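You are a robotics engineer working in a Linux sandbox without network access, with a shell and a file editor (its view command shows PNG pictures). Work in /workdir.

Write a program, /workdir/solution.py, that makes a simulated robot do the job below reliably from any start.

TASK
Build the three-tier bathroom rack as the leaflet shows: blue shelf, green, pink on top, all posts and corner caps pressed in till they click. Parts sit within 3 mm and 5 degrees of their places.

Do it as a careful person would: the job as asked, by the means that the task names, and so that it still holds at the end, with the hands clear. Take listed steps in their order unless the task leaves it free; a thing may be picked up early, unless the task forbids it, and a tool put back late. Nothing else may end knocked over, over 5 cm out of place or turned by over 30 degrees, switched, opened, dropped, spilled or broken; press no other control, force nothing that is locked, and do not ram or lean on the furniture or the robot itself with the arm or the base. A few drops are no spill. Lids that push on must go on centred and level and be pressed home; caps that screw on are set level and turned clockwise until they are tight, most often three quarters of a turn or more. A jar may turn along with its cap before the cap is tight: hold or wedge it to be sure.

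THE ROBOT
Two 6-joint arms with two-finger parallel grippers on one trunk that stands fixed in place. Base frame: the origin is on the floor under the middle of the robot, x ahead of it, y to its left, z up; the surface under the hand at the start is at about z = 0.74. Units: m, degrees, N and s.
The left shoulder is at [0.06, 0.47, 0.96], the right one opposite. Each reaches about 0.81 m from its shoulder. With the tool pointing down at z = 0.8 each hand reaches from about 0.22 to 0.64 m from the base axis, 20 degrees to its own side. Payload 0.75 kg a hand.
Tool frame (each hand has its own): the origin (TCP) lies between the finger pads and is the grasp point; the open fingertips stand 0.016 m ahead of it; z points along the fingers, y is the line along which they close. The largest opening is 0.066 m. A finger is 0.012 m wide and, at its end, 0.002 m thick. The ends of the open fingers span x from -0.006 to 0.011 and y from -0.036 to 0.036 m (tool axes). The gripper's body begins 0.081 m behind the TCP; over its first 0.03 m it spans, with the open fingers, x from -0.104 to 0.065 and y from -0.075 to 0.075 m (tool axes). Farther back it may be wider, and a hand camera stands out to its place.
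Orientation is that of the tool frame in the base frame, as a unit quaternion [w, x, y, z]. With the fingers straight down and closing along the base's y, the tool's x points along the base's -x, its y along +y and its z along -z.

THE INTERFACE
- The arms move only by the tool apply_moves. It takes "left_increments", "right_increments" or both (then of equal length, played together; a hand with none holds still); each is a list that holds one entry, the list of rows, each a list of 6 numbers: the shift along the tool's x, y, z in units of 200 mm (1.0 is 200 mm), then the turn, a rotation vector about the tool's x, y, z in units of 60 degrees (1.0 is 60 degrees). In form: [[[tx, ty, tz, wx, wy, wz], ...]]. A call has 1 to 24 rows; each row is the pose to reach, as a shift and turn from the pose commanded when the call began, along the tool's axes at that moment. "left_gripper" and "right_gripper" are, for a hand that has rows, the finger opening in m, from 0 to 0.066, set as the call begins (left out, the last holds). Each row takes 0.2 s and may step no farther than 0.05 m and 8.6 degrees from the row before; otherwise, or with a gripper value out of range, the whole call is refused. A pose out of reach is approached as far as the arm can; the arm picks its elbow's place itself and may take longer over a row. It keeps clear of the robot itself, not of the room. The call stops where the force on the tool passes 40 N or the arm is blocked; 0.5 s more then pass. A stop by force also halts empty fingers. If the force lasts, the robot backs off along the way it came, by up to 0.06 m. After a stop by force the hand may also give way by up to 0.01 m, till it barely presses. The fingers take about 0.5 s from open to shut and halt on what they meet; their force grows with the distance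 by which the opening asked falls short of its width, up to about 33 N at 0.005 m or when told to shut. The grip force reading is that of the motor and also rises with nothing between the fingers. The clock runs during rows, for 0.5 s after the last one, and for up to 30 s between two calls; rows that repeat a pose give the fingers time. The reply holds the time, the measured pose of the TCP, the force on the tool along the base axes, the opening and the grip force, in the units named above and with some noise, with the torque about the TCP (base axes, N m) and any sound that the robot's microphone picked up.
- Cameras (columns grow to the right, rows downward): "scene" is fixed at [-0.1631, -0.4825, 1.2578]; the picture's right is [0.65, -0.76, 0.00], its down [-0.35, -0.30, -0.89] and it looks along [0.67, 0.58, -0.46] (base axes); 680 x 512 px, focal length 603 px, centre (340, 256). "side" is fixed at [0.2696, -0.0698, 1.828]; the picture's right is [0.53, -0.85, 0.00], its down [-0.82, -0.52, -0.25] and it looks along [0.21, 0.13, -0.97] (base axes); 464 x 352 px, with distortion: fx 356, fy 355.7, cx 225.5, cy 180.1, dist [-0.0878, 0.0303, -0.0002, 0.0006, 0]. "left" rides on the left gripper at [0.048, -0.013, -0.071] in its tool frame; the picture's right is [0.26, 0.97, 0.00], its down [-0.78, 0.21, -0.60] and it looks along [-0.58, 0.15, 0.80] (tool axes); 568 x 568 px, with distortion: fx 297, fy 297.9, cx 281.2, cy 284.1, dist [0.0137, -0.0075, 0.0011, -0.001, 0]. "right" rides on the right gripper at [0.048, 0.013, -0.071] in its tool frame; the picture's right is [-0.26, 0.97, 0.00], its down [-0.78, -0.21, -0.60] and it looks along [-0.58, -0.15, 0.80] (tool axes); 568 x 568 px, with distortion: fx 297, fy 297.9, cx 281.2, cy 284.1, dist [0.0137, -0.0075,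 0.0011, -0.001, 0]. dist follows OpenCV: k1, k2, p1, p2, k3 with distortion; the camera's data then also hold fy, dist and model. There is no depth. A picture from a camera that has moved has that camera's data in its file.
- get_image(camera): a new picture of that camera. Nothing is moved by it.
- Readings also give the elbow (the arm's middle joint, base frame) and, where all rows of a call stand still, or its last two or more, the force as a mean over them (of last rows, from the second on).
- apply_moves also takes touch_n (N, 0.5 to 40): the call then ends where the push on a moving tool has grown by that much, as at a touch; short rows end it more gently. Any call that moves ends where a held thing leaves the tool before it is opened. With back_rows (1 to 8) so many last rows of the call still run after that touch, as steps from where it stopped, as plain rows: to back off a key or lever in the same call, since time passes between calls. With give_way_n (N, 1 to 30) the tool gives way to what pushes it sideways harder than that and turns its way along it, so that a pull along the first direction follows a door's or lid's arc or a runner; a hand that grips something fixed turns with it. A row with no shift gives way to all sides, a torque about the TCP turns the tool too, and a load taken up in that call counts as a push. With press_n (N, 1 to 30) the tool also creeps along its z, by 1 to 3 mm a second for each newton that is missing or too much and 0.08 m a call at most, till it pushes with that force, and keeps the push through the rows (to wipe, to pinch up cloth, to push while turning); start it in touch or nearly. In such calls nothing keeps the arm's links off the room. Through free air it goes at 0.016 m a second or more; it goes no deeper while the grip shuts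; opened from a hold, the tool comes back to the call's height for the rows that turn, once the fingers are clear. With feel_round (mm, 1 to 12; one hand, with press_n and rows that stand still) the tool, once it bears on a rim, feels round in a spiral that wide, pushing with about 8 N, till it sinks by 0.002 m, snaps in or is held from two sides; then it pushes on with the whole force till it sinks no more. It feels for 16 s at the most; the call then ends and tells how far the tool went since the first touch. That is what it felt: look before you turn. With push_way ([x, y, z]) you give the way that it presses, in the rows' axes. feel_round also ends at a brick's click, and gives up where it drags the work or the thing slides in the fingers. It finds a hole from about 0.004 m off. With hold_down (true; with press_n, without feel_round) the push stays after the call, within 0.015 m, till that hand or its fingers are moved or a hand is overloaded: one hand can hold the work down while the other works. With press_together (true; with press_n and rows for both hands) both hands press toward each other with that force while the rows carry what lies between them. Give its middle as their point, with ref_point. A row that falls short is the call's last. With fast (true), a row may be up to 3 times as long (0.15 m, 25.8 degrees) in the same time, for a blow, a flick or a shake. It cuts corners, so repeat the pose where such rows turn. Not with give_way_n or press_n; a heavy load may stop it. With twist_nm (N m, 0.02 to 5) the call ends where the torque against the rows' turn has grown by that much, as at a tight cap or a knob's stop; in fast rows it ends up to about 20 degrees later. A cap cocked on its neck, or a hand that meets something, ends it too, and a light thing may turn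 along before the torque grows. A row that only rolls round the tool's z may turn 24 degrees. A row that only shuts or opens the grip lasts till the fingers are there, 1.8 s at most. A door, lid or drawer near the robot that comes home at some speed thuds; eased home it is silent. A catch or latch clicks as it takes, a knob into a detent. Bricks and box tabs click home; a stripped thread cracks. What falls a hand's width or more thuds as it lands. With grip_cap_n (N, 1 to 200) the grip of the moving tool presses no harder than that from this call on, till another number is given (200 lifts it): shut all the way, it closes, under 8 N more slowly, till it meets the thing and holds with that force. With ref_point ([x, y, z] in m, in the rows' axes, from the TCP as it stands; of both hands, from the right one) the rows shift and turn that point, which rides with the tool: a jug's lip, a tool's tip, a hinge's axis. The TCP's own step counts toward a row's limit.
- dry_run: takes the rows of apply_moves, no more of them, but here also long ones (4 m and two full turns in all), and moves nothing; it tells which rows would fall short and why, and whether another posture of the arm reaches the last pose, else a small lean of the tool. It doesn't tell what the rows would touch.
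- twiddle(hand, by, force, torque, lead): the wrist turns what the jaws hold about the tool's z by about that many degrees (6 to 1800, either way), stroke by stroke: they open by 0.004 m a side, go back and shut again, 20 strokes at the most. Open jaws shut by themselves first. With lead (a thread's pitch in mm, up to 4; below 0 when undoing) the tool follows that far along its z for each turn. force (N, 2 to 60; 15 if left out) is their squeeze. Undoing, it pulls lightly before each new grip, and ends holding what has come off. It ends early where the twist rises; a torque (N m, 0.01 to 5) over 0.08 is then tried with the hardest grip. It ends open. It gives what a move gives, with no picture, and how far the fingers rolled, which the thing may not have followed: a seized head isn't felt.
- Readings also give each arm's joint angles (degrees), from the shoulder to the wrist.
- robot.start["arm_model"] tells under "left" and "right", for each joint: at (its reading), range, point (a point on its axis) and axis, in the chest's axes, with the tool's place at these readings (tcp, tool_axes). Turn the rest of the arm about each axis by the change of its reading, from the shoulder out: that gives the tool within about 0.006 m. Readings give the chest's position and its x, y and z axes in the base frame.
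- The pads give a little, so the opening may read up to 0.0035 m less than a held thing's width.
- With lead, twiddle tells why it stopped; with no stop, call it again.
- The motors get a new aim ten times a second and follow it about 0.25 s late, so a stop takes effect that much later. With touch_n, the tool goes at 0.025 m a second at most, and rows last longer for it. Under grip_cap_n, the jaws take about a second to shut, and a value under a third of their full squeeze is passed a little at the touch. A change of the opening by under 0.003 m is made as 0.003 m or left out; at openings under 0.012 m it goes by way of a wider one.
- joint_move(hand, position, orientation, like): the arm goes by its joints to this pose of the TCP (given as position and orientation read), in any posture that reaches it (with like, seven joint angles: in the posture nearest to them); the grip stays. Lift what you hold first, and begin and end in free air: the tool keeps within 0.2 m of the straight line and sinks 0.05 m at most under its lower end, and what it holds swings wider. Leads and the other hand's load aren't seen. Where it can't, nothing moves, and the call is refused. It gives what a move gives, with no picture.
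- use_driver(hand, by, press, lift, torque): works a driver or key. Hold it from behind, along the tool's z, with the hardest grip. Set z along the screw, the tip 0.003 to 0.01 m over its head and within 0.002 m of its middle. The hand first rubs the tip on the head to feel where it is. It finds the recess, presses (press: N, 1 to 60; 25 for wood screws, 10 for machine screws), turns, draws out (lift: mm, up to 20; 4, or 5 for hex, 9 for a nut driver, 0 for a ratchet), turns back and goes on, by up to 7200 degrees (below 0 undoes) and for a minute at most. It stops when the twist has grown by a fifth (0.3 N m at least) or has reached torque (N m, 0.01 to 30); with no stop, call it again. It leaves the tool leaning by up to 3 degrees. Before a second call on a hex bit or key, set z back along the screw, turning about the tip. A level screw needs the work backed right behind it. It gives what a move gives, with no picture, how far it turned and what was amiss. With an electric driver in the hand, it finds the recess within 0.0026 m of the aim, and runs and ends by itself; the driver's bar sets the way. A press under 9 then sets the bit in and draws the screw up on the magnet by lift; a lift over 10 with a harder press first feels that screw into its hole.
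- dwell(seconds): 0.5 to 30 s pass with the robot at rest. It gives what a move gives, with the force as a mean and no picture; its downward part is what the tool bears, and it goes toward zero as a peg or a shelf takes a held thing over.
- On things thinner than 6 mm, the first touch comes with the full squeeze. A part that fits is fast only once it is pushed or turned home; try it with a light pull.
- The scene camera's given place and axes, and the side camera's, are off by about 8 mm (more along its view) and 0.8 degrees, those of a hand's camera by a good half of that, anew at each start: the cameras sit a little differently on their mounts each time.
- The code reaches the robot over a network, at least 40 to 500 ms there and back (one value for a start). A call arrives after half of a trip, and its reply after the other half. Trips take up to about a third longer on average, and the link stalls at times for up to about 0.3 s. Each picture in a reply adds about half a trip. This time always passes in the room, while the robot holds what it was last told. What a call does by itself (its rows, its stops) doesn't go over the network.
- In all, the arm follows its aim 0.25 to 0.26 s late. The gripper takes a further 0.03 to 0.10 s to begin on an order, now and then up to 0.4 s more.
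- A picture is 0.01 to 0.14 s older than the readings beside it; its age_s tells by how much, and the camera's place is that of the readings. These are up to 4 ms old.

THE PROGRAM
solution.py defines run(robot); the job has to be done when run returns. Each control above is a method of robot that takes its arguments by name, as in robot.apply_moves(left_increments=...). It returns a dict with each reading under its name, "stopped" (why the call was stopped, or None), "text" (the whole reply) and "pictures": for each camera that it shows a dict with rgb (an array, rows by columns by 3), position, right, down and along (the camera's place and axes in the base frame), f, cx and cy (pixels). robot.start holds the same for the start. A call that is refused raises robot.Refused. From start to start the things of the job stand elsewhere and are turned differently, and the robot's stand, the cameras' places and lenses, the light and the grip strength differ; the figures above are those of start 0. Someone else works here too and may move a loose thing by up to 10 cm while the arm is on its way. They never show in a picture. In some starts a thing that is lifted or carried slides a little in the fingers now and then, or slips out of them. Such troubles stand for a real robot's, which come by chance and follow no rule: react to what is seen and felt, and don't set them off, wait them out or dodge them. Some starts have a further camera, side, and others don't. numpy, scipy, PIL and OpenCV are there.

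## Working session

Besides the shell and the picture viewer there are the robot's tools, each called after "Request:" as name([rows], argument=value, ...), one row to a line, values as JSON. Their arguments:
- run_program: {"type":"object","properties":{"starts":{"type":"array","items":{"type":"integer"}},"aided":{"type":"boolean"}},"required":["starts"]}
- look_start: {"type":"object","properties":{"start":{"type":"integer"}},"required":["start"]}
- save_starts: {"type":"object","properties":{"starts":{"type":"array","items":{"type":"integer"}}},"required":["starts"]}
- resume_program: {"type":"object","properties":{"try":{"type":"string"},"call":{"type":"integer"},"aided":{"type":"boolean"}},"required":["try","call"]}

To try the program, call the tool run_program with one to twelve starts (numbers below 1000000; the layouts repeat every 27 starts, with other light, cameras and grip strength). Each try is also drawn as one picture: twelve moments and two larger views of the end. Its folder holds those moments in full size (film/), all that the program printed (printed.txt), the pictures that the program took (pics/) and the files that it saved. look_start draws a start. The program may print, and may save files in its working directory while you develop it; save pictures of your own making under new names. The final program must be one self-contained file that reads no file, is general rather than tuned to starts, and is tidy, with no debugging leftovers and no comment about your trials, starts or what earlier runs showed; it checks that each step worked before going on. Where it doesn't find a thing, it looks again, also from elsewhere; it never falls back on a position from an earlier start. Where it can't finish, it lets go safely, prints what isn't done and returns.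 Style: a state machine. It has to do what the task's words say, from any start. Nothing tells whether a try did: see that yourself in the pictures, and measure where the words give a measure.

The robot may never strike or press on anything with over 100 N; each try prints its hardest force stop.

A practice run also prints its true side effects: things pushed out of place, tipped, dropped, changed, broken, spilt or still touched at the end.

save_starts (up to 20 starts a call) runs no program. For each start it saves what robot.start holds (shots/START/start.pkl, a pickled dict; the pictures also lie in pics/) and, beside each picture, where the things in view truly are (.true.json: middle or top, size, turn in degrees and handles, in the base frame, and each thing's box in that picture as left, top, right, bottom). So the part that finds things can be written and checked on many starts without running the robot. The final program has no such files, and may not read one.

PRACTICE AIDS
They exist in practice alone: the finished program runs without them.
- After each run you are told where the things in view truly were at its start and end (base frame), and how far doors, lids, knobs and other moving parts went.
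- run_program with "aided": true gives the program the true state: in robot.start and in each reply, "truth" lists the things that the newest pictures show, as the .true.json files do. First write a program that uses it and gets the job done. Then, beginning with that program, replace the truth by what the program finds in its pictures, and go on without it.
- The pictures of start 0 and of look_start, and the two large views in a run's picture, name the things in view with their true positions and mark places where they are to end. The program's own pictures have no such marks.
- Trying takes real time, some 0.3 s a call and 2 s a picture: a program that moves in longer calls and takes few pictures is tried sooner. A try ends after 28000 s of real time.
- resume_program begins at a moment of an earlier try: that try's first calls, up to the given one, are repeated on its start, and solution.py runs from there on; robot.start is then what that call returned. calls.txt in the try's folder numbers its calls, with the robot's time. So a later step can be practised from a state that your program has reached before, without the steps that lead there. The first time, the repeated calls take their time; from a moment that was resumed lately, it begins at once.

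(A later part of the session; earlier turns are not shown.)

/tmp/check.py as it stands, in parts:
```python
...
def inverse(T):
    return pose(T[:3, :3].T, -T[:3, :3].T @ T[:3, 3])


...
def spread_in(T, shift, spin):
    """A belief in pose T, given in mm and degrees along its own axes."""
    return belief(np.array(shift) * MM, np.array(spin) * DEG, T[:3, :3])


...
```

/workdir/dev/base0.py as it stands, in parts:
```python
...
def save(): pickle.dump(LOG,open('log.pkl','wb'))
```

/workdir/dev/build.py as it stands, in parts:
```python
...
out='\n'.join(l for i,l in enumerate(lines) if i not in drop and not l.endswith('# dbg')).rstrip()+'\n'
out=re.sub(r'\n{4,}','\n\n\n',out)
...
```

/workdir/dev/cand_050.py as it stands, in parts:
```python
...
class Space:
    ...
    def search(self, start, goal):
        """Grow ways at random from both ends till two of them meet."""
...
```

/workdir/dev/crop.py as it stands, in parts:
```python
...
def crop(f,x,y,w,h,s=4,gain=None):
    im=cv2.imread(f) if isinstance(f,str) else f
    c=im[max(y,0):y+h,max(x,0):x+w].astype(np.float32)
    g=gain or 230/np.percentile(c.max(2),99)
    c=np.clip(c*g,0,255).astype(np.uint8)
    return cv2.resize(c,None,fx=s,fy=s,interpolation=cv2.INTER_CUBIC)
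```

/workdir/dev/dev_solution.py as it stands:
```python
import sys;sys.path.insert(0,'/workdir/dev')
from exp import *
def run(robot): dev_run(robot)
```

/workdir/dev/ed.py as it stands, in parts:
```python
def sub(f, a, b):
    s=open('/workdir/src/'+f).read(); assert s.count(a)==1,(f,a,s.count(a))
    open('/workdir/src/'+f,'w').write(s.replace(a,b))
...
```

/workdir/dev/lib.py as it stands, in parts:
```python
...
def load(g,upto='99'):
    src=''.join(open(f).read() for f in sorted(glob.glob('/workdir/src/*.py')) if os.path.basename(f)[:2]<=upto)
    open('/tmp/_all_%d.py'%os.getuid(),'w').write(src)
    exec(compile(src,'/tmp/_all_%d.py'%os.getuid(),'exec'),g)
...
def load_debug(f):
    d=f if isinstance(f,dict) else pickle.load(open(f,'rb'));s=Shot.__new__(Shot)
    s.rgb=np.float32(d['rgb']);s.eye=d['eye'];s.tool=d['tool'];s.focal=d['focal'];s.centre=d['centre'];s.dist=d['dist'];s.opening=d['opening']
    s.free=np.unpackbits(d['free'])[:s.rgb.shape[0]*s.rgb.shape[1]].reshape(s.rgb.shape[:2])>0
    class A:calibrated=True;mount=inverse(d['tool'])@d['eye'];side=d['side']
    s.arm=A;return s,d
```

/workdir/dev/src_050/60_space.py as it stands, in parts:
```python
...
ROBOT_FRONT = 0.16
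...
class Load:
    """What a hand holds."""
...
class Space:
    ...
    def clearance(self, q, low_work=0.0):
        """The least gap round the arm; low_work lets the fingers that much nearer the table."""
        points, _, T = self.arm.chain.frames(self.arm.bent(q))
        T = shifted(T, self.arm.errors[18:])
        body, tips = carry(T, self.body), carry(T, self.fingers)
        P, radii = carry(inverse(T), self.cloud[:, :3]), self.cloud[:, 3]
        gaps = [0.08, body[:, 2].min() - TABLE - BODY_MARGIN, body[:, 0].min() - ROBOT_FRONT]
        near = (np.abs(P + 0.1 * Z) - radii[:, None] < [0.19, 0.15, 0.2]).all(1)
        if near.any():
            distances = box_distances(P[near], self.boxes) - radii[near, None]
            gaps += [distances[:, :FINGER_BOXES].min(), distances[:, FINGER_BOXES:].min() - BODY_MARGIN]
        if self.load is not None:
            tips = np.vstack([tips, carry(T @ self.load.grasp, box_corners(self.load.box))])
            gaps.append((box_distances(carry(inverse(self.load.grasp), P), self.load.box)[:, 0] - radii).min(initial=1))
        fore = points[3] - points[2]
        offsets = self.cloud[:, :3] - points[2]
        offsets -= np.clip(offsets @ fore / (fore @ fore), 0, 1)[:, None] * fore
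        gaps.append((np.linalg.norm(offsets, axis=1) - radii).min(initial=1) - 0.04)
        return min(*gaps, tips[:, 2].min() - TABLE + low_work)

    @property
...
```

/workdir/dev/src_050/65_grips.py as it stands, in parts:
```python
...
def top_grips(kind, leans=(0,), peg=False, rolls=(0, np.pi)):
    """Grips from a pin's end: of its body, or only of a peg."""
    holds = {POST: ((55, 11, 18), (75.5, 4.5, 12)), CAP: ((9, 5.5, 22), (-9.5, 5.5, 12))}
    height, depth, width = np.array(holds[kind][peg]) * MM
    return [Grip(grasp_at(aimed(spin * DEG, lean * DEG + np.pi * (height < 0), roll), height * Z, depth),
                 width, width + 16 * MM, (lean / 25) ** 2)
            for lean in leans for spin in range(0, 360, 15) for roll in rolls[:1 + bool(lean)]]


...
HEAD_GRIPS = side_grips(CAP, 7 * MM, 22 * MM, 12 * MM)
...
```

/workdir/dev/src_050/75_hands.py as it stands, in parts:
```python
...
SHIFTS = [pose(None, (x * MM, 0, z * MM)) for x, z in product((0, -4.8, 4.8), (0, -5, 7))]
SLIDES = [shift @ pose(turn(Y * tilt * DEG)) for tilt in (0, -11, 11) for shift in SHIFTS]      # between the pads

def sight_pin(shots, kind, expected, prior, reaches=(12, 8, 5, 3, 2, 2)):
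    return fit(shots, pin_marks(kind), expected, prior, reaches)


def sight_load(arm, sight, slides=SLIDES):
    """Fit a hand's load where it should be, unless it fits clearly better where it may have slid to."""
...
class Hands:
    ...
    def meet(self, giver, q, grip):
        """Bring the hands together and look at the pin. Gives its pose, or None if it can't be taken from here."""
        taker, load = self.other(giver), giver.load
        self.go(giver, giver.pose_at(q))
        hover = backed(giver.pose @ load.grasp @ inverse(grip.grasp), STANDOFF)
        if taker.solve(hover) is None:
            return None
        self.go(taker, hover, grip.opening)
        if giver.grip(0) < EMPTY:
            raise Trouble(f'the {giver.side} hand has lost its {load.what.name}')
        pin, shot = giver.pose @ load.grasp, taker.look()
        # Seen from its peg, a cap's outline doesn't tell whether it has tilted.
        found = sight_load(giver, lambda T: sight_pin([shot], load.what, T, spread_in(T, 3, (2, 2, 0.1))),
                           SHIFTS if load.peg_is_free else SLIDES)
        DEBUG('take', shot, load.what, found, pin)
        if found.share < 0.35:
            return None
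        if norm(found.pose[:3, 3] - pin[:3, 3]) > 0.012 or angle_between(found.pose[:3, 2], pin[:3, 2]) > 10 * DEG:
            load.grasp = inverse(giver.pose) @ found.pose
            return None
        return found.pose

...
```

```bash
cd /workdir/dev; python build.py /workdir/solution.py; cp ../solution.py cand_050.py; rm -rf src_050; cp -r ../src src_050; cd ../runs; python - <<'E'
import glob,re,numpy as np
for f in sorted(glob.glob('050*/log.txt')):
    n=0;out=[];last=None;w=None
    for l in open(f):
        m=re.search(r'\] (\w+) (\w) cap share ([\d.]+) hits (\d+) moved\(tool\) \[(.*?)\] \[(.*?)\] in tool \[(.*?)\]',l)
        s=re.search(r'shut on cap ([\d.]+)',l)
        if s:w=s[1]
        if not m: continue
        if m[1]=='closer': n+=1;last=m
        elif m[1]=='gauge' and n:
            out.append(f"n{n} sh{last[3]} z{float(last[7].split()[2]):.1f}->{float(m[7].split()[2]):.1f} w{w} t{float(m[6].split()[1]):.0f}");n=0
    print(f[:12],' | '.join(out))
E
for k in "541 no grip on a post" "552 stopped: out of" "552 shut to 17.5"; do set -- $k; s=$1; shift; grep -B7 -A1 "$*" 050_start$s/log.txt | cut -c1-200; echo; done
```

```text
unused local reach hull_marks
unused local reach measure
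2623 lines
050_start501 n2 sh0.88 z18.9->18.7 w20.0 t0 | n1 sh0.92 z21.5->20.4 w20.2 t1 | n2 sh0.87 z18.1->17.9 w20.0 t1 | n2 sh0.90 z20.8->20.6 w20.2 t-0
050_start511 n1 sh0.87 z21.8->21.7 w20.1 t2 | n2 sh0.90 z19.9->19.5 w20.1 t-1 | n2 sh0.96 z18.8->18.1 w20.2 t-1 | n2 sh0.93 z19.6->19.4 w20.2 t-1
050_start519 n2 sh0.79 z19.4->18.6 w20.1 t-3 | n2 sh0.96 z20.2->19.1 w20.1 t-3 | n2 sh0.90 z19.3->20.8 w20.1 t-4 | n2 sh0.95 z19.5->19.1 w20.1 t-2
050_start530 n2 sh0.93 z20.2->19.8 w19.8 t0 | n2 sh0.97 z19.5->19.2 w20.0 t0 | n2 sh0.94 z18.8->18.3 w20.0 t-0 | n4 sh0.93 z18.1->17.8 w20.0 t-0
050_start541 n1 sh0.95 z21.9->21.4 w19.8 t-1 | n2 sh0.97 z20.8->20.2 w19.8 t-1 | n3 sh0.95 z19.1->18.6 w20.2 t-1 | n2 sh0.88 z20.4->20.4 w19.8 t-2
050_start552 n2 sh0.86 z19.1->18.9 w20.1 t-0 | n2 sh0.95 z19.5->19.1 w20.1 t0 | n2 sh0.89 z19.2->18.9 w20.1 t0 | n2 sh0.94 z19.7->19.2 w20.1 t0
  shut on cap 20.2 of 23.0
   rest [(np.float64(0.9), array([ 0.31, -0.23])), (np.float64(0.9), array([ 0.31, -0.23]))]
  shots 159 3
    lying cap [ 0.31 -0.23  0.75] 0.89 0.92 3
== decide #159 t 330 tiers 1 seated 0 clicked 0 loose 12
== fetch_pin #159 t 330 tiers 1 seated 0 clicked 0 loose 12
  [6 #161] pick l post share 0.98 hits 104 moved(tool) [-0.03 -0.36 -0.95] [ 0.33 -0.81 -0.01] in tool [  0.77  -4.14 113.11]
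!! fetch_pin: the left hand has no grip on a post
== recover #161 t 336 tiers 1 seated 0 clicked 0 loose 12

  feel_in 0 [ 0.21 -0.3  -0.33] [ 3.4 -2.5  8. ]
  slid? 1.01 0.57 [-0.01 -0.01 -0.    0.01 -0.01  0.  ]
  [57 #500] held l pink share 0.57 hits 78 moved(tool) [ 0.1   0.01 -0.39] [-0.08 -0.29  0.15] in tool [  2.67  69.06 -10.42]
  corner heights [ 0.51 -0.01 -0.41  0.12]
== decide #502 t 1024 tiers 3 seated 8 clicked 8 loose 4
== fetch_pin #502 t 1024 tiers 3 seated 8 clicked 8 loose 4
   # 504 r t 1031.2 rows 21 p [158.2   8.5 846.6] F [-1.7, 2.8, 1.9] w 0.0244 0.1  ["right hand out of reach, approached as far as the arm can: row 4 (row 4: the arm would meet the robot's body; short
!! fetch_pin: the right arm was stopped: out of reach
== recover #504 t 1031 tiers 3 seated 8 clicked 8 loose 4

  shut on cap 20.1 of 22.0
== decide #587 t 1204 tiers 3 seated 9 clicked 9 loose 2
== pass_pin #587 t 1204 tiers 3 seated 9 clicked 9 loose 2
  slid? 0.99 0.78 [ 0.36  0.08 -1.2  -0.19  1.4   0.63]
  [65 #594] take r cap share 0.76 hits 60 moved(tool) [-2.49 -0.88  2.78] [ 1.52 -1.11 -0.01] in tool [ 3.48 -2.44 76.47]
  handover True True
  shut on cap 17.5 of 12.0
!! pass_pin: the right hand shut to 17.5 mm on a cap
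== recover #600 t 1242 tiers 3 seated 9 clicked 9 loose 2
```

```bash
cd /workdir/runs; python - <<'E'
import glob,re,numpy as np
for f in sorted(glob.glob('0[345]*/log.txt')):
    last=None
    for l in open(f):
        m=re.search(r'\[(\d+) #\d+\] take r cap share ([\d.]+) hits (\d+) moved\(tool\) \[(.*?)\] \[(.*?)\]',l)
        if m:last=m
        s=re.search(r'shut on cap ([\d.]+)',l)
        if s and last: print(f[:12],last[1],last[2],np.array(last[4].split(),float).round(1),s[1]);last=None
E
grep "out of reach" 050_start552/log.txt | head -1 | cut -c100-700; awk '$2>=501 && $2<=506' 050_start552/moves.txt | cut -c1-110; cd 050_start552; python - <<'E'
from PIL import Image
import glob
fs=['d065_take.jpg']+sorted(glob.glob('d06[6-9]_take.jpg'))[:1]
im=Image.new('RGB',(1400,700))
for k,f in enumerate(fs): im.paste(Image.open(f).crop((380,220,730,570)).resize((700,700),Image.LANCZOS),(700*k,0))
im.save('/workdir/v/m.jpg')
E
```

```text
038_start228 20 0.84 [-2.6 -0.6  5.6] 20.0
038_start228 23 0.96 [ 0.1 -0.8 -1.8] 10.7
038_start228 34 0.83 [ 0.6 -0.5 -0.3] 10.5
039_start229 20 0.74 [-0.3 -3.1  0.5] 10.6
039_start229 25 0.69 [-2.  -1.3  5. ] 10.6
040_start262 77 0.79 [ 0.4  0.3 -0.7] 10.6
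041_start254 65 0.78 [-1.8  3.   0.9] 10.5
041_start254 70 0.74 [-1.1  0.9 -0.3] 10.3
041_start255 61 0.61 [-2.2 -1.1 -4.6] 10.6
041_start255 67 0.78 [ 1.  -0.4 -0.9] 10.6
041_start256 66 0.62 [-2.7 -1.3  3.7] 10.9
041_start256 71 0.74 [-0.1  1.3  2.6] 10.5
042_start255 68 0.60 [-0.3  0.2 -0.5] 10.6
042_start255 74 0.79 [-0.2 -1.3 -0.5] 10.3
042_start255 79 0.92 [ 0.5 -0.3 -0.4] 10.6
049_start505 74 0.65 [-3.7 -0.4  0.7] 20.1
049_start505 76 0.87 [-0.5  0.4 -0.7] 10.6
049_start511 77 0.82 [-0.4  0.8 -3.5] 10.7
050_start552 65 0.76 [-2.5 -0.9  2.8] 17.5
050_start552 66 0.77 [-1.7  0.7  0.2] 10.6
050_start552 74 0.53 [-3.3  0.2 -1.4] 10.6
050_start552 83 0.79 [-1.1 -1.4 -0.1] 10.6
 of reach, approached as far as the arm can: row 4 (row 4: the arm would meet the robot's body; short by 0.007 m and 3.0 degrees)"]
   # 501 l t 1022.5 rows 3 p [487.1 286.3 970.3] F [2.1, -2.0, 3.8] w 0.0201 0.1 {'left_gripper': 0.0203000000
   # 502 l t 1024.5 rows 7 p [ 486.3  286.9 1016.1] F [0.0, 0.7, -5.5] w 0.0201 0.0  
   # 503 r t 1029.7 rows 21 p [155.3  20.6 860.6] F [0.8, 0.4, -4.4] w 0.0254 0.1 {'right_gripper': 0.02600000
   # 504 r t 1031.2 rows 21 p [158.2   8.5 846.6] F [-1.7, 2.8, 1.9] w 0.0244 0.1  ["right hand out of reach, 
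   # 505 l t 1035.2 rows 17 p [ 463.7  304.  1054.5] F [11.8, -5.7, 4.2] w 0.066 0.0 {'left_gripper': 0.066} 
   # 506 l t 1039.3 rows 17 p [ 436.   323.1 1087.7] F [10.2, -3.6, 5.2] w 0.066 0.0  
```

View /workdir/v/m.jpg

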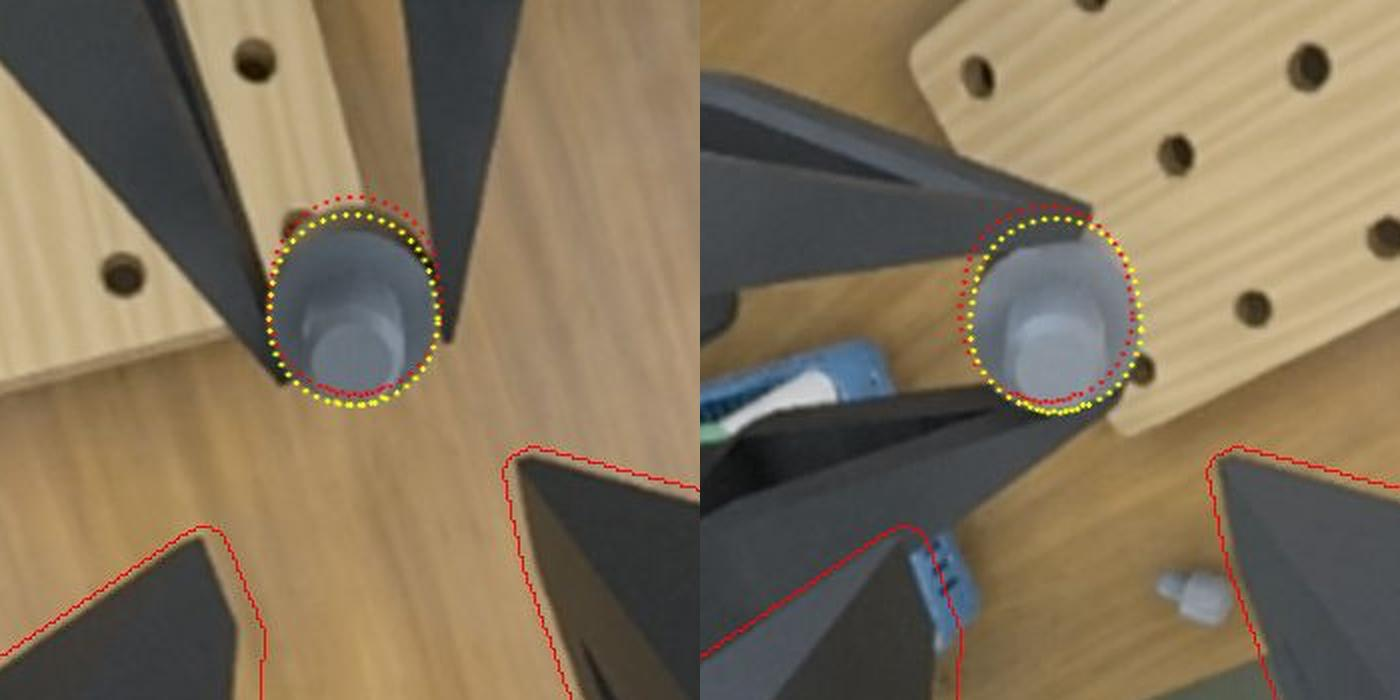

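```bash
cd /workdir/dev; python - <<'E'
from ed import *
sub('65_grips.py','(-9.5, 5.5, 12))','(-10.5, 5.5, 12))')
f='75_hands.py'
sub(f,'''        # Seen from its peg, a cap's outline doesn't tell whether it has tilted.
        found = sight_load(giver, lambda T: sight_pin([shot], load.what, T, spread_in(T, 3, (2, 2, 0.1))),
                           SHIFTS if load.peg_is_free else SLIDES)
''','''        # Seen from its peg, a cap's outline tells little of its distance and nothing of its tilt.
        spread, slides = ((3, 3, 0.6), SHIFTS) if load.peg_is_free else (3, SLIDES)
        found = sight_load(giver, lambda T: sight_pin([shot], load.what, T, spread_in(T, spread, (2, 2, 0.1))), slides)
''')
sub('60_space.py','''        return min(*gaps, tips[:, 2].min() - TABLE + low_work)
''','''        return min(*gaps, tips[:, 0].min() - ROBOT_FRONT, tips[:, 2].min() - TABLE + low_work)
''')
E
cat > t_take4.py <<'E'
from exp import *
lib.LOG_=lambda *a:None
rng=np.random.default_rng(0)
for f in sorted(glob.glob('../runs/0[345]*/d*_take.jpg')):
    s,d=load_debug(f.replace('_take.jpg','.pkl'));E=d['expected']
    if d['what']!='cap' or d['side']!='right':continue
    row=[]
    for spread in (3,(3,3,0.6)):
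        class A:pass
        g=HEAD_GRIPS[len(HEAD_GRIPS)//2].grasp;A.pose=E@inverse(g);A.load=Load(CAP,g)
        r=sight_load(A,lambda T:sight_pin([s],CAP,T,spread_in(T,spread,(2,2,0.1))),SHIFTS)
        row+=[round(r.share,2),(s.tool[:3,:3].T@gap(r.pose,E)[:3]/MM).round(1)]
    print(f[8:-9],*row)
E
python t_take4.py
```

```text
038_start228/d017 0.73 [-1.4 -0.6  1. ] 0.71 [-1.1 -0.5  0. ]
038_start228/d018 0.62 [-4.2 -0.5  2.1] 0.61 [-2.8 -0.7 -1.7]
038_start228/d019 0.55 [ 0.   0.7 -3.2] 0.52 [-0.2  0.5  0. ]
038_start228/d020 0.71 [-1.8  0.3  3. ] 0.82 [-1.6  0.2  2.5]
038_start228/d023 0.96 [ 0.1 -0.8 -1.8] 0.96 [-0.3 -0.9 -0.6]
038_start228/d034 0.83 [ 0.6 -0.5 -0.3] 0.84 [ 0.5 -0.5 -0.1]
039_start229/d020 0.74 [-0.3 -3.1  0.5] 0.74 [-0.2 -3.1  0.1]
039_start229/d025 0.72 [-2.1 -1.3  5.2] 0.64 [-0.2 -0.8  0.5]
040_start262/d077 0.79 [ 0.3  0.3 -0.7] 0.8 [ 0.1  0.3 -0.2]
041_start254/d065 0.79 [-1.8  3.   0.9] 0.79 [-1.5  3.   0.2]
041_start254/d070 0.74 [-1.1  0.9 -0.3] 0.72 [-1.2  0.9 -0. ]
041_start255/d061 0.61 [-2.2 -1.1 -4.6] 0.46 [-3.2 -1.6 -0.1]
041_start255/d067 0.78 [ 1.  -0.4 -0.9] 0.79 [ 0.7 -0.4 -0.2]
041_start256/d066 0.62 [-2.7 -1.3  3.8] 0.46 [-3.  -1.5  0.3]
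041_start256/d071 0.76 [-0.1  1.3  2.5] 0.74 [0.6 1.5 0.5]
042_start255/d068 0.64 [-0.2  0.2 -0.5] 0.59 [-0.4  0.2 -0.1]
042_start255/d074 0.8 [-0.2 -1.3 -0.5] 0.81 [-0.4 -1.3 -0.1]
042_start255/d079 0.9 [ 0.5 -0.3 -0.4] 0.9 [ 0.4 -0.3 -0.1]
049_start505/d074 0.66 [-3.7 -0.4  0.5] 0.67 [-3.6 -0.3  0.1]
049_start505/d076 0.87 [-0.5  0.4 -0.7] 0.85 [-0.7  0.3 -0.2]
049_start511/d077 0.82 [-0.4  0.8 -3.5] 0.73 [-1.5  0.6 -0.4]
050_start552/d065 0.76 [-2.5 -0.9  2.7] 0.7 [-1.4 -0.6  0.1]
050_start552/d066 0.77 [-1.7  0.7  0.1] 0.75 [-1.6  0.8  0. ]
050_start552/d074 0.53 [-3.3  0.2 -1.2] 0.65 [-0.4  0.7 -3.8]
050_start552/d083 0.79 [-1.1 -1.4 -0.1] 0.8 [-1.1 -1.4 -0.1]
```

```bash
cd /workdir/dev; python - <<'E'
from ed import *
sub('75_hands.py','((3, 3, 0.6), SHIFTS)','((3, 3, 0.8), SHIFTS)')
E
python build.py /tmp/check.py; cp dev_solution.py ../solution.py; df -h /workdir | tail -1
```

```text
unused local reach hull_marks
unused local reach measure
2623 lines
/dev/vda        252G   16G   67G  19% /
```

Request:
run_program(starts=[567,570,571,572,574,575,577,578], aided=true)

```text
start 567: the program ran to its end; ended at 1200 s after 618 calls; force stops 0; side effects: none; picture: runs/051_start567/film.png
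truly, at the start (base frame, m): blue shelf middle [0.467, 0.086, 0.761], turned 83.0 degrees; green shelf middle [0.36, 0.454, 0.757], turned 83.0 degrees; pink shelf middle [0.581, 0.376, 0.757], turned 18.0 degrees; rack post middle [0.635, -0.145, 0.795], turned 78.0 degrees; rack post middle [0.624, -0.195, 0.795], turned 78.0 degrees; rack post middle [0.613, -0.246, 0.795], turned 78.0 degrees; rack post middle [0.602, -0.297, 0.795], turned 78.0 degrees; rack post middle [0.578, -0.132, 0.795], turned 78.0 degrees; rack post middle [0.567, -0.183, 0.795], turned 78.0 degrees; rack post middle [0.557, -0.234, 0.795], turned 78.0 degrees; rack post middle [0.546, -0.285, 0.795], turned 78.0 degrees; corner cap middle [0.318, -0.087, 0.751], turned 20.0 degrees; corner cap middle [0.318, -0.228, 0.751], turned 35.0 degrees; corner cap middle [0.355, -0.281, 0.751], turned 67.0 degrees; corner cap middle [0.314, 0.001, 0.751], turned -29.0 degrees; post stand middle [0.562, -0.209, 0.751], turned -102.0 degrees
truly, at the end (base frame, m): blue shelf middle [0.353, 0.197, 0.761], turned 89.0 degrees; green shelf middle [0.353, 0.197, 0.865], turned 89.0 degrees; pink shelf middle [0.353, 0.197, 0.965], turned -91.0 degrees; rack post middle [0.413, 0.29, 0.915], turned 58.0 degrees; rack post middle [0.411, 0.102, 0.915], turned -138.0 degrees; rack post middle [0.413, 0.29, 0.815], turned 13.0 degrees; rack post middle [0.293, 0.103, 0.815], turned -153.0 degrees; rack post middle [0.293, 0.104, 0.915], turned -91.0 degrees; rack post middle [0.295, 0.292, 0.915], turned 73.0 degrees; rack post middle [0.411, 0.102, 0.815], turned 163.0 degrees; rack post middle [0.295, 0.291, 0.815], turned 115.0 degrees; corner cap middle [0.296, 0.292, 0.984], turned -62.0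 degrees; corner cap middle [0.414, 0.29, 0.984], turned -44.0 degrees; corner cap middle [0.411, 0.102, 0.984], turned 165.0 degrees; corner cap middle [0.293, 0.104, 0.984], turned 106.0 degrees; short divider middle [0.485, -0.645, 0.783], turned -90.0 degrees
[618 1200s] The rack is built.
[618 1200s] end: setbacks 0 detours 0 cpu 58 MB 403

start 570: the program ran to its end; ended at 1236 s after 679 calls; force stops 0; side effects: none; picture: runs/051_start570/film.png
truly, at the start (base frame, m): blue shelf middle [0.496, 0.214, 0.761], turned 146.0 degrees; green shelf middle [0.378, 0.482, 0.757], turned 98.0 degrees; pink shelf middle [0.658, 0.532, 0.757], turned 44.0 degrees; rack post middle [0.547, -0.009, 0.795], turned 91.0 degrees; rack post middle [0.548, -0.061, 0.795], turned 91.0 degrees; rack post middle [0.549, -0.113, 0.795], turned 91.0 degrees; rack post middle [0.55, -0.165, 0.795], turned 91.0 degrees; rack post middle [0.489, -0.01, 0.795], turned 91.0 degrees; rack post middle [0.49, -0.062, 0.795], turned 91.0 degrees; rack post middle [0.491, -0.114, 0.795], turned 91.0 degrees; rack post middle [0.492, -0.166, 0.795], turned 91.0 degrees; corner cap middle [0.393, -0.167, 0.751], turned -49.0 degrees; corner cap middle [0.577, -0.206, 0.751], turned 72.0 degrees; corner cap middle [0.308, -0.023, 0.751], turned 81.0 degrees; corner cap middle [0.449, -0.211, 0.751], turned -32.0 degrees; post stand middle [0.491, -0.088, 0.751], turned -89.0 degrees
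truly, at the end (base frame, m): blue shelf middle [0.391, 0.258, 0.761], turned -170.0 degrees; green shelf middle [0.391, 0.258, 0.865], turned 10.0 degrees; pink shelf middle [0.39, 0.258, 0.965], turned 10.0 degrees; rack post middle [0.288, 0.3, 0.915], turned 24.0 degrees; rack post middle [0.473, 0.332, 0.915], turned 52.0 degrees; rack post middle [0.288, 0.3, 0.815], turned 99.0 degrees; rack post middle [0.494, 0.215, 0.815], turned -141.0 degrees; rack post middle [0.493, 0.216, 0.915], turned -5.0 degrees; rack post middle [0.308, 0.184, 0.915], turned -140.0 degrees; rack post middle [0.474, 0.332, 0.815], turned 39.0 degrees; rack post middle [0.308, 0.184, 0.815], turned 127.0 degrees; corner cap middle [0.473, 0.332, 0.984], turned -84.0 degrees; corner cap middle [0.493, 0.216, 0.984], turned -128.0 degrees; corner cap middle [0.308, 0.183, 0.984], turned 86.0 degrees; corner cap middle [0.288, 0.3, 0.984], turned -66.0 degrees; short divider middle [0.485, -0.545, 0.783], turned -90.0 degrees
[679 1236s] The rack is built.
[679 1236s] end: setbacks 0 detours 2 cpu 79 MB 402

start 571: the program ran to its end; ended at 1156 s after 628 calls; force stops 0; side effects: none; picture: runs/051_start571/film.png
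truly, at the start (base frame, m): blue shelf middle [0.563, 0.258, 0.761], turned 27.0 degrees; green shelf middle [0.364, 0.536, 0.757], turned 100.0 degrees; pink shelf middle [0.576, 0.52, 0.757], turned 84.0 degrees; rack post middle [0.514, 0.103, 0.795], turned 87.0 degrees; rack post middle [0.511, 0.051, 0.795], turned 87.0 degrees; rack post middle [0.508, -0.001, 0.795], turned 87.0 degrees; rack post middle [0.506, -0.053, 0.795], turned 87.0 degrees; rack post middle [0.456, 0.105, 0.795], turned 87.0 degrees; rack post middle [0.453, 0.053, 0.795], turned 87.0 degrees; rack post middle [0.451, 0.002, 0.795], turned 87.0 degrees; rack post middle [0.448, -0.05, 0.795], turned 87.0 degrees; corner cap middle [0.525, -0.123, 0.751], turned -154.0 degrees; corner cap middle [0.345, -0.007, 0.751], turned -92.0 degrees; corner cap middle [0.62, 0.092, 0.751], turned -26.0 degrees; corner cap middle [0.341, 0.182, 0.751], turned -161.0 degrees; post stand middle [0.452, 0.027, 0.751], turned -93.0 degrees
truly, at the end (base frame, m): blue shelf middle [0.405, 0.319, 0.761], turned -1.0 degrees; green shelf middle [0.405, 0.319, 0.865], turned -1.0 degrees; pink shelf middle [0.405, 0.319, 0.965], turned -1.0 degrees; rack post middle [0.312, 0.379, 0.815], turned 12.0 degrees; rack post middle [0.499, 0.259, 0.915], turned -109.0 degrees; rack post middle [0.311, 0.261, 0.915], turned -100.0 degrees; rack post middle [0.5, 0.377, 0.915], turned -45.0 degrees; rack post middle [0.5, 0.377, 0.815], turned 161.0 degrees; rack post middle [0.311, 0.261, 0.815], turned 102.0 degrees; rack post middle [0.312, 0.379, 0.915], turned 78.0 degrees; rack post middle [0.499, 0.259, 0.815], turned -14.0 degrees; corner cap middle [0.311, 0.379, 0.984], turned -75.0 degrees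; corner cap middle [0.31, 0.261, 0.984], turned 152.0 degrees; corner cap middle [0.499, 0.377, 0.984], turned -138.0 degrees; corner cap middle [0.498, 0.259, 0.984], turned -61.0 degrees; short divider middle [0.485, -0.445, 0.783], turned -90.0 degrees
[628 1156s] The rack is built.
[628 1156s] end: setbacks 0 detours 1 cpu 77 MB 408

start 572: the program ran to its end; ended at 1345 s after 642 calls; force stops 0; side effects: none; picture: runs/051_start572/film.png
truly, at the start (base frame, m): blue shelf middle [0.392, 0.234, 0.761], turned 122.0 degrees; green shelf middle [0.606, 0.294, 0.757], turned 97.0 degrees; pink shelf middle [0.494, 0.595, 0.757], turned -34.0 degrees; rack post middle [0.494, -0.029, 0.795], turned 95.0 degrees; rack post middle [0.498, -0.081, 0.795], turned 95.0 degrees; rack post middle [0.502, -0.133, 0.795], turned 95.0 degrees; rack post middle [0.507, -0.185, 0.795], turned 95.0 degrees; rack post middle [0.436, -0.034, 0.795], turned 95.0 degrees; rack post middle [0.44, -0.086, 0.795], turned 95.0 degrees; rack post middle [0.445, -0.138, 0.795], turned 95.0 degrees; rack post middle [0.449, -0.189, 0.795], turned 95.0 degrees; corner cap middle [0.289, 0.068, 0.751], turned 176.0 degrees; corner cap middle [0.583, -0.112, 0.751], turned -3.0 degrees; corner cap middle [0.545, -0.259, 0.751], turned 152.0 degrees; corner cap middle [0.396, 0.039, 0.751], turned 60.0 degrees; post stand middle [0.443, -0.112, 0.751], turned -85.0 degrees
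truly, at the end (base frame, m): blue shelf middle [0.394, 0.233, 0.761], turned 122.0 degrees; green shelf middle [0.394, 0.234, 0.865], turned -58.0 degrees; pink shelf middle [0.394, 0.234, 0.965], turned -58.0 degrees; rack post middle [0.394, 0.345, 0.915], turned 43.0 degrees; rack post middle [0.494, 0.185, 0.915], turned 43.0 degrees; rack post middle [0.394, 0.344, 0.815], turned 120.0 degrees; rack post middle [0.294, 0.282, 0.815], turned -33.0 degrees; rack post middle [0.394, 0.123, 0.915], turned 148.0 degrees; rack post middle [0.294, 0.282, 0.915], turned 44.0 degrees; rack post middle [0.494, 0.185, 0.815], turned -17.0 degrees; rack post middle [0.394, 0.122, 0.815], turned 169.0 degrees; corner cap middle [0.494, 0.186, 0.984], turned -163.0 degrees; corner cap middle [0.394, 0.123, 0.984], turned 172.0 degrees; corner cap middle [0.294, 0.282, 0.984], turned -68.0 degrees; corner cap middle [0.394, 0.345, 0.984], turned 163.0 degrees; short divider middle [0.485, -0.545, 0.783], turned -90.0 degrees
[642 1344s] The rack is built.
[642 1344s] end: setbacks 0 detours 1 cpu 67 MB 403

start 574: the program ran to its end; ended at 1270 s after 673 calls; force stops 0; side effects: none; picture: runs/051_start574/film.png
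truly, at the start (base frame, m): blue shelf middle [0.531, 0.172, 0.761], turned 120.0 degrees; green shelf middle [0.368, 0.502, 0.757], turned -87.0 degrees; pink shelf middle [0.57, 0.435, 0.757], turned -175.0 degrees; rack post middle [0.521, -0.011, 0.795], turned 89.0 degrees; rack post middle [0.519, -0.063, 0.795], turned 89.0 degrees; rack post middle [0.518, -0.114, 0.795], turned 89.0 degrees; rack post middle [0.517, -0.166, 0.795], turned 89.0 degrees; rack post middle [0.463, -0.009, 0.795], turned 89.0 degrees; rack post middle [0.461, -0.061, 0.795], turned 89.0 degrees; rack post middle [0.46, -0.113, 0.795], turned 89.0 degrees; rack post middle [0.459, -0.165, 0.795], turned 89.0 degrees; corner cap middle [0.449, -0.211, 0.751], turned 81.0 degrees; corner cap middle [0.29, -0.07, 0.751], turned 91.0 degrees; corner cap middle [0.374, 0.049, 0.751], turned 115.0 degrees; corner cap middle [0.274, 0.056, 0.751], turned 19.0 degrees; post stand middle [0.461, -0.087, 0.751], turned -91.0 degrees
truly, at the end (base frame, m): blue shelf middle [0.392, 0.254, 0.761], turned 168.0 degrees; green shelf middle [0.392, 0.254, 0.865], turned 168.0 degrees; pink shelf middle [0.391, 0.254, 0.965], turned 168.0 degrees; rack post middle [0.312, 0.331, 0.915], turned 20.0 degrees; rack post middle [0.496, 0.292, 0.915], turned -12.0 degrees; rack post middle [0.312, 0.331, 0.815], turned 18.0 degrees; rack post middle [0.472, 0.177, 0.815], turned -75.0 degrees; rack post middle [0.472, 0.177, 0.915], turned 35.0 degrees; rack post middle [0.288, 0.215, 0.915], turned 170.0 degrees; rack post middle [0.496, 0.292, 0.815], turned 50.0 degrees; rack post middle [0.288, 0.215, 0.815], turned 123.0 degrees; corner cap middle [0.287, 0.215, 0.984], turned 45.0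 degrees; corner cap middle [0.471, 0.177, 0.984], turned -146.0 degrees; corner cap middle [0.311, 0.331, 0.984], turned 15.0 degrees; corner cap middle [0.495, 0.292, 0.984], turned -116.0 degrees; grey dish middle [0.363, -0.56, 0.751], turned -90.0 degrees
[673 1270s] The rack is built.
[673 1270s] end: setbacks 0 detours 1 cpu 69 MB 402

start 575: the program ran to its end; ended at 1433 s after 669 calls; force stops 0; side effects: none; picture: runs/051_start575/film.png
truly, at the start (base frame, m): blue shelf middle [0.417, 0.197, 0.761], turned 151.0 degrees; green shelf middle [0.383, 0.44, 0.757], turned -101.0 degrees; pink shelf middle [0.632, 0.466, 0.757], turned 115.0 degrees; rack post middle [0.526, -0.012, 0.795], turned 90.0 degrees; rack post middle [0.526, -0.064, 0.795], turned 90.0 degrees; rack post middle [0.526, -0.116, 0.795], turned 90.0 degrees; rack post middle [0.526, -0.168, 0.795], turned 90.0 degrees; rack post middle [0.468, -0.012, 0.795], turned 90.0 degrees; rack post middle [0.468, -0.064, 0.795], turned 90.0 degrees; rack post middle [0.468, -0.116, 0.795], turned 90.0 degrees; rack post middle [0.468, -0.168, 0.795], turned 90.0 degrees; corner cap middle [0.342, -0.097, 0.751], turned 174.0 degrees; corner cap middle [0.312, -0.185, 0.751], turned -176.0 degrees; corner cap middle [0.581, -0.015, 0.751], turned -71.0 degrees; corner cap middle [0.577, -0.153, 0.751], turned -17.0 degrees; post stand middle [0.468, -0.09, 0.751], turned -90.0 degrees
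truly, at the end (base frame, m): blue shelf middle [0.373, 0.216, 0.761], turned -179.0 degrees; green shelf middle [0.372, 0.216, 0.865], turned -179.0 degrees; pink shelf middle [0.372, 0.216, 0.965], turned 2.0 degrees; rack post middle [0.277, 0.272, 0.915], turned 109.0 degrees; rack post middle [0.465, 0.277, 0.915], turned 107.0 degrees; rack post middle [0.277, 0.273, 0.815], turned -58.0 degrees; rack post middle [0.468, 0.159, 0.815], turned -163.0 degrees; rack post middle [0.468, 0.159, 0.915], turned 33.0 degrees; rack post middle [0.28, 0.154, 0.915], turned 93.0 degrees; rack post middle [0.465, 0.277, 0.815], turned 168.0 degrees; rack post middle [0.28, 0.155, 0.815], turned 107.0 degrees; corner cap middle [0.28, 0.154, 0.984], turned 75.0 degrees; corner cap middle [0.465, 0.277, 0.984], turned -103.0 degrees; corner cap middle [0.468, 0.159, 0.984], turned -137.0 degrees; corner cap middle [0.277, 0.272, 0.984], turned -133.0 degrees; short divider middle [0.485, -0.545, 0.783], turned -90.0 degrees
[669 1433s] The rack is built.
[669 1433s] end: setbacks 0 detours 1 cpu 85 MB 413

start 577: the program ran to its end; ended at 1278 s after 686 calls; force stops 0; side effects: none; picture: runs/051_start577/film.png
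truly, at the start (base frame, m): blue shelf middle [0.439, 0.185, 0.761], turned 25.0 degrees; green shelf middle [0.338, 0.526, 0.757], turned -88.0 degrees; pink shelf middle [0.64, 0.446, 0.757], turned -4.0 degrees; rack post middle [0.506, -0.059, 0.795], turned 89.0 degrees; rack post middle [0.505, -0.111, 0.795], turned 89.0 degrees; rack post middle [0.504, -0.163, 0.795], turned 89.0 degrees; rack post middle [0.503, -0.215, 0.795], turned 89.0 degrees; rack post middle [0.448, -0.058, 0.795], turned 89.0 degrees; rack post middle [0.447, -0.11, 0.795], turned 89.0 degrees; rack post middle [0.446, -0.162, 0.795], turned 89.0 degrees; rack post middle [0.445, -0.214, 0.795], turned 89.0 degrees; corner cap middle [0.289, -0.03, 0.751], turned 111.0 degrees; corner cap middle [0.35, -0.123, 0.751], turned 44.0 degrees; corner cap middle [0.572, -0.08, 0.751], turned 78.0 degrees; corner cap middle [0.596, -0.007, 0.751], turned 6.0 degrees; post stand middle [0.446, -0.136, 0.751], turned -91.0 degrees
truly, at the end (base frame, m): blue shelf middle [0.382, 0.245, 0.761], turned 90.0 degrees; green shelf middle [0.382, 0.245, 0.865], turned -90.0 degrees; pink shelf middle [0.383, 0.245, 0.965], turned 90.0 degrees; rack post middle [0.442, 0.339, 0.915], turned 45.0 degrees; rack post middle [0.323, 0.151, 0.915], turned 18.0 degrees; rack post middle [0.441, 0.339, 0.815], turned -29.0 degrees; rack post middle [0.323, 0.151, 0.815], turned 136.0 degrees; rack post middle [0.441, 0.151, 0.915], turned -153.0 degrees; rack post middle [0.324, 0.339, 0.915], turned 63.0 degrees; rack post middle [0.441, 0.151, 0.815], turned -45.0 degrees; rack post middle [0.323, 0.339, 0.815], turned 60.0 degrees; corner cap middle [0.441, 0.151, 0.984], turned 179.0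 degrees; corner cap middle [0.324, 0.339, 0.984], turned -83.0 degrees; corner cap middle [0.323, 0.151, 0.984], turned 111.0 degrees; corner cap middle [0.442, 0.339, 0.984], turned -91.0 degrees; short divider middle [0.485, -0.545, 0.783], turned -90.0 degrees
[686 1278s] The rack is built.
[686 1278s] end: setbacks 0 detours 3 cpu 116 MB 402

start 578: the program ran to its end; ended at 1311 s after 665 calls; force stops 0; side effects: none; picture: runs/051_start578/film.png
truly, at the start (base frame, m): blue shelf middle [0.523, 0.193, 0.761], turned -152.0 degrees; green shelf middle [0.386, 0.534, 0.757], turned 178.0 degrees; pink shelf middle [0.661, 0.465, 0.757], turned -111.0 degrees; rack post middle [0.444, -0.011, 0.795], turned 77.0 degrees; rack post middle [0.432, -0.062, 0.795], turned 77.0 degrees; rack post middle [0.421, -0.112, 0.795], turned 77.0 degrees; rack post middle [0.41, -0.163, 0.795], turned 77.0 degrees; rack post middle [0.387, 0.002, 0.795], turned 77.0 degrees; rack post middle [0.376, -0.049, 0.795], turned 77.0 degrees; rack post middle [0.364, -0.1, 0.795], turned 77.0 degrees; rack post middle [0.353, -0.151, 0.795], turned 77.0 degrees; corner cap middle [0.313, 0.308, 0.751], turned -99.0 degrees; corner cap middle [0.521, -0.236, 0.751], turned -43.0 degrees; corner cap middle [0.433, -0.241, 0.751], turned -169.0 degrees; corner cap middle [0.579, 0.032, 0.751], turned 152.0 degrees; post stand middle [0.37, -0.075, 0.751], turned -103.0 degrees
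truly, at the end (base frame, m): blue shelf middle [0.44, 0.26, 0.761], turned -119.0 degrees; green shelf middle [0.44, 0.26, 0.865], turned 61.0 degrees; pink shelf middle [0.44, 0.26, 0.965], turned -119.0 degrees; rack post middle [0.537, 0.313, 0.915], turned 119.0 degrees; rack post middle [0.434, 0.371, 0.915], turned 59.0 degrees; rack post middle [0.342, 0.207, 0.915], turned -136.0 degrees; rack post middle [0.342, 0.207, 0.815], turned 118.0 degrees; rack post middle [0.434, 0.37, 0.815], turned 123.0 degrees; rack post middle [0.537, 0.313, 0.815], turned -2.0 degrees; rack post middle [0.445, 0.149, 0.915], turned 134.0 degrees; rack post middle [0.445, 0.149, 0.815], turned -151.0 degrees; corner cap middle [0.537, 0.313, 0.984], turned 16.0 degrees; corner cap middle [0.342, 0.207, 0.984], turned 75.0 degrees; corner cap middle [0.434, 0.371, 0.984], turned -105.0 degrees; corner cap middle [0.445, 0.149, 0.984], turned 137.0 degrees; short divider middle [0.485, -0.545, 0.783], turned -90.0 degrees
[665 1311s] The rack is built.
[665 1311s] end: setbacks 0 detours 1 cpu 81 MB 402
```

```bash
cd /workdir/dev; python build.py /workdir/solution.py; cp ../solution.py cand_051.py; rm -rf src_051; cp -r ../src src_051; cd ..; python -m py_compile solution.py && echo ok; grep -n -i -E "LOG_|DEBUG|SHOTS_|STATE\(|truth|open\(|pickle|trial|earlier run|start [0-9]" solution.py; sed -n 1,45p solution.py; sed -n '/def meet/,/# Building/p' solution.py; awk 'length>120' solution.py | wc -l
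```

```text
unused local reach hull_marks
unused local reach measure
2623 lines
ok
2441:                state = state()
"""Build the three-tier bathroom rack with two arms.

The hand cameras find the parts, and pictures of the shelves calibrate both
arms. The left hand does all the fitting, pointing straight down. The right
hand fetches the posts and caps and hands them over.
"""
import re
from collections import Counter
from contextlib import suppress
from copy import copy
from dataclasses import dataclass
from functools import cached_property
from itertools import product

import cv2
import numpy as np
from scipy.spatial.transform import Rotation


# ---------------------------------------------------------------- geometry
# Poses are 4x4 matrices. Lengths are in metres, angles in radians.

MM = 0.001
DEG = np.pi / 180
X, Y, Z = np.eye(3)


def norm(v):
    return float(np.linalg.norm(v))


def unit(v):
    v = np.asarray(v, float)
    return v / np.maximum(np.linalg.norm(v, axis=-1, keepdims=True), 1e-12)


def skew(v):
    return np.array([[0, -v[2], v[1]], [v[2], 0, -v[0]], [-v[1], v[0], 0]])


def turn(w):
    """Rotation matrix of a rotation vector."""
    a = norm(w)
    if a < 1e-12:
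        return np.eye(3)
    def meet(self, giver, q, grip):
        """Bring the hands together and look at the pin. Gives its pose, or None if it can't be taken from here."""
        taker, load = self.other(giver), giver.load
        self.go(giver, giver.pose_at(q))
        hover = backed(giver.pose @ load.grasp @ inverse(grip.grasp), STANDOFF)
        if taker.solve(hover) is None:
            return None
        self.go(taker, hover, grip.opening)
        if giver.grip(0) < EMPTY:
            raise Trouble(f'the {giver.side} hand has lost its {load.what.name}')
        pin, shot = giver.pose @ load.grasp, taker.look()
        # Seen from its peg, a cap's outline tells little of its distance and nothing of its tilt.
        spread, slides = ((3, 3, 0.8), SHIFTS) if load.peg_is_free else (3, SLIDES)
        found = sight_load(giver, lambda T: sight_pin([shot], load.what, T, spread_in(T, spread, (2, 2, 0.1))), slides)
        if found.share < 0.35:
            return None
        if norm(found.pose[:3, 3] - pin[:3, 3]) > 0.012 or angle_between(found.pose[:3, 2], pin[:3, 2]) > 10 * DEG:
            load.grasp = inverse(giver.pose) @ found.pose
            return None
        return found.pose

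    def take_head(self, taker, cap, grip):
        """Shut on the head of an offered cap, and give its pose.

        The giver's fingers lie just behind the head, and its arm creeps, so this is done by eye.
        """
        taker.slide(backed(cap @ inverse(grip.grasp), 5 * MM))
        for _ in range(7):
            shot = taker.look()
            found = sight_pin([shot], CAP, cap, spread_in(cap, 3, (0.3, 0.3, 0.1)))
            cap = found.pose if found.share > 0.6 else cap
            if np.abs(gap(inverse(taker.pose) @ cap, grip.grasp)[:3] - 0.5 * MM * Z).max() < 2 * MM:
                self.shut_on(taker, grip, CAP.name, excess=-0.5 * MM)
                return cap
            taker.settle(cap @ inverse(grip.grasp), TIP, 1.2 * MM, twist=2 * DEG)
        raise Trouble(f'the {taker.side} hand does not come into line with the cap')

    def hand_over(self, giver):
        """The other hand takes the pin by its free end."""
        taker, load = self.other(giver), giver.load
        if load.what is POST and load.held_at > POST.body / 2:
            load.grasp = load.grasp @ POST_ENDS_SWAPPED
        for _ in range(3):
            q, grip = self.plan_handover(giver, top_grips(load.what, peg=load.peg_is_free))
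            pin = None if grip is None else self.meet(giver, q, grip)
            if pin is None:
                continue
            if load.what is CAP and not load.peg_is_free:
                pin = self.take_head(taker, pin, grip)
            else:
                self.close_on(taker, pin @ inverse(grip.grasp), grip, load.what.name)
            taker.load = Load(load.what, inverse(taker.pose) @ pin)
            taker.load.centre()
            return self.let_go(giver)
        load.rough = True
        raise Trouble(f'the {load.what.name} cannot be passed from hand to hand')

    # Building
0
```

```bash
cd /workdir; ls; cmp solution.py dev/cand_051.py && echo same; wc -l solution.py; python -m py_compile solution.py && echo ok; ls runs | tail -20
```

```text
__pycache__
dev
pics
runs
shots
solution.py
src
start0
v
same
2622 solution.py
ok
047_start428
048_start428
049_start428
049_start501
049_start505
049_start511
050_start501
050_start511
050_start519
050_start530
050_start541
050_start552
051_start567
051_start570
051_start571
051_start572
051_start574
051_start575
051_start577
051_start578
```

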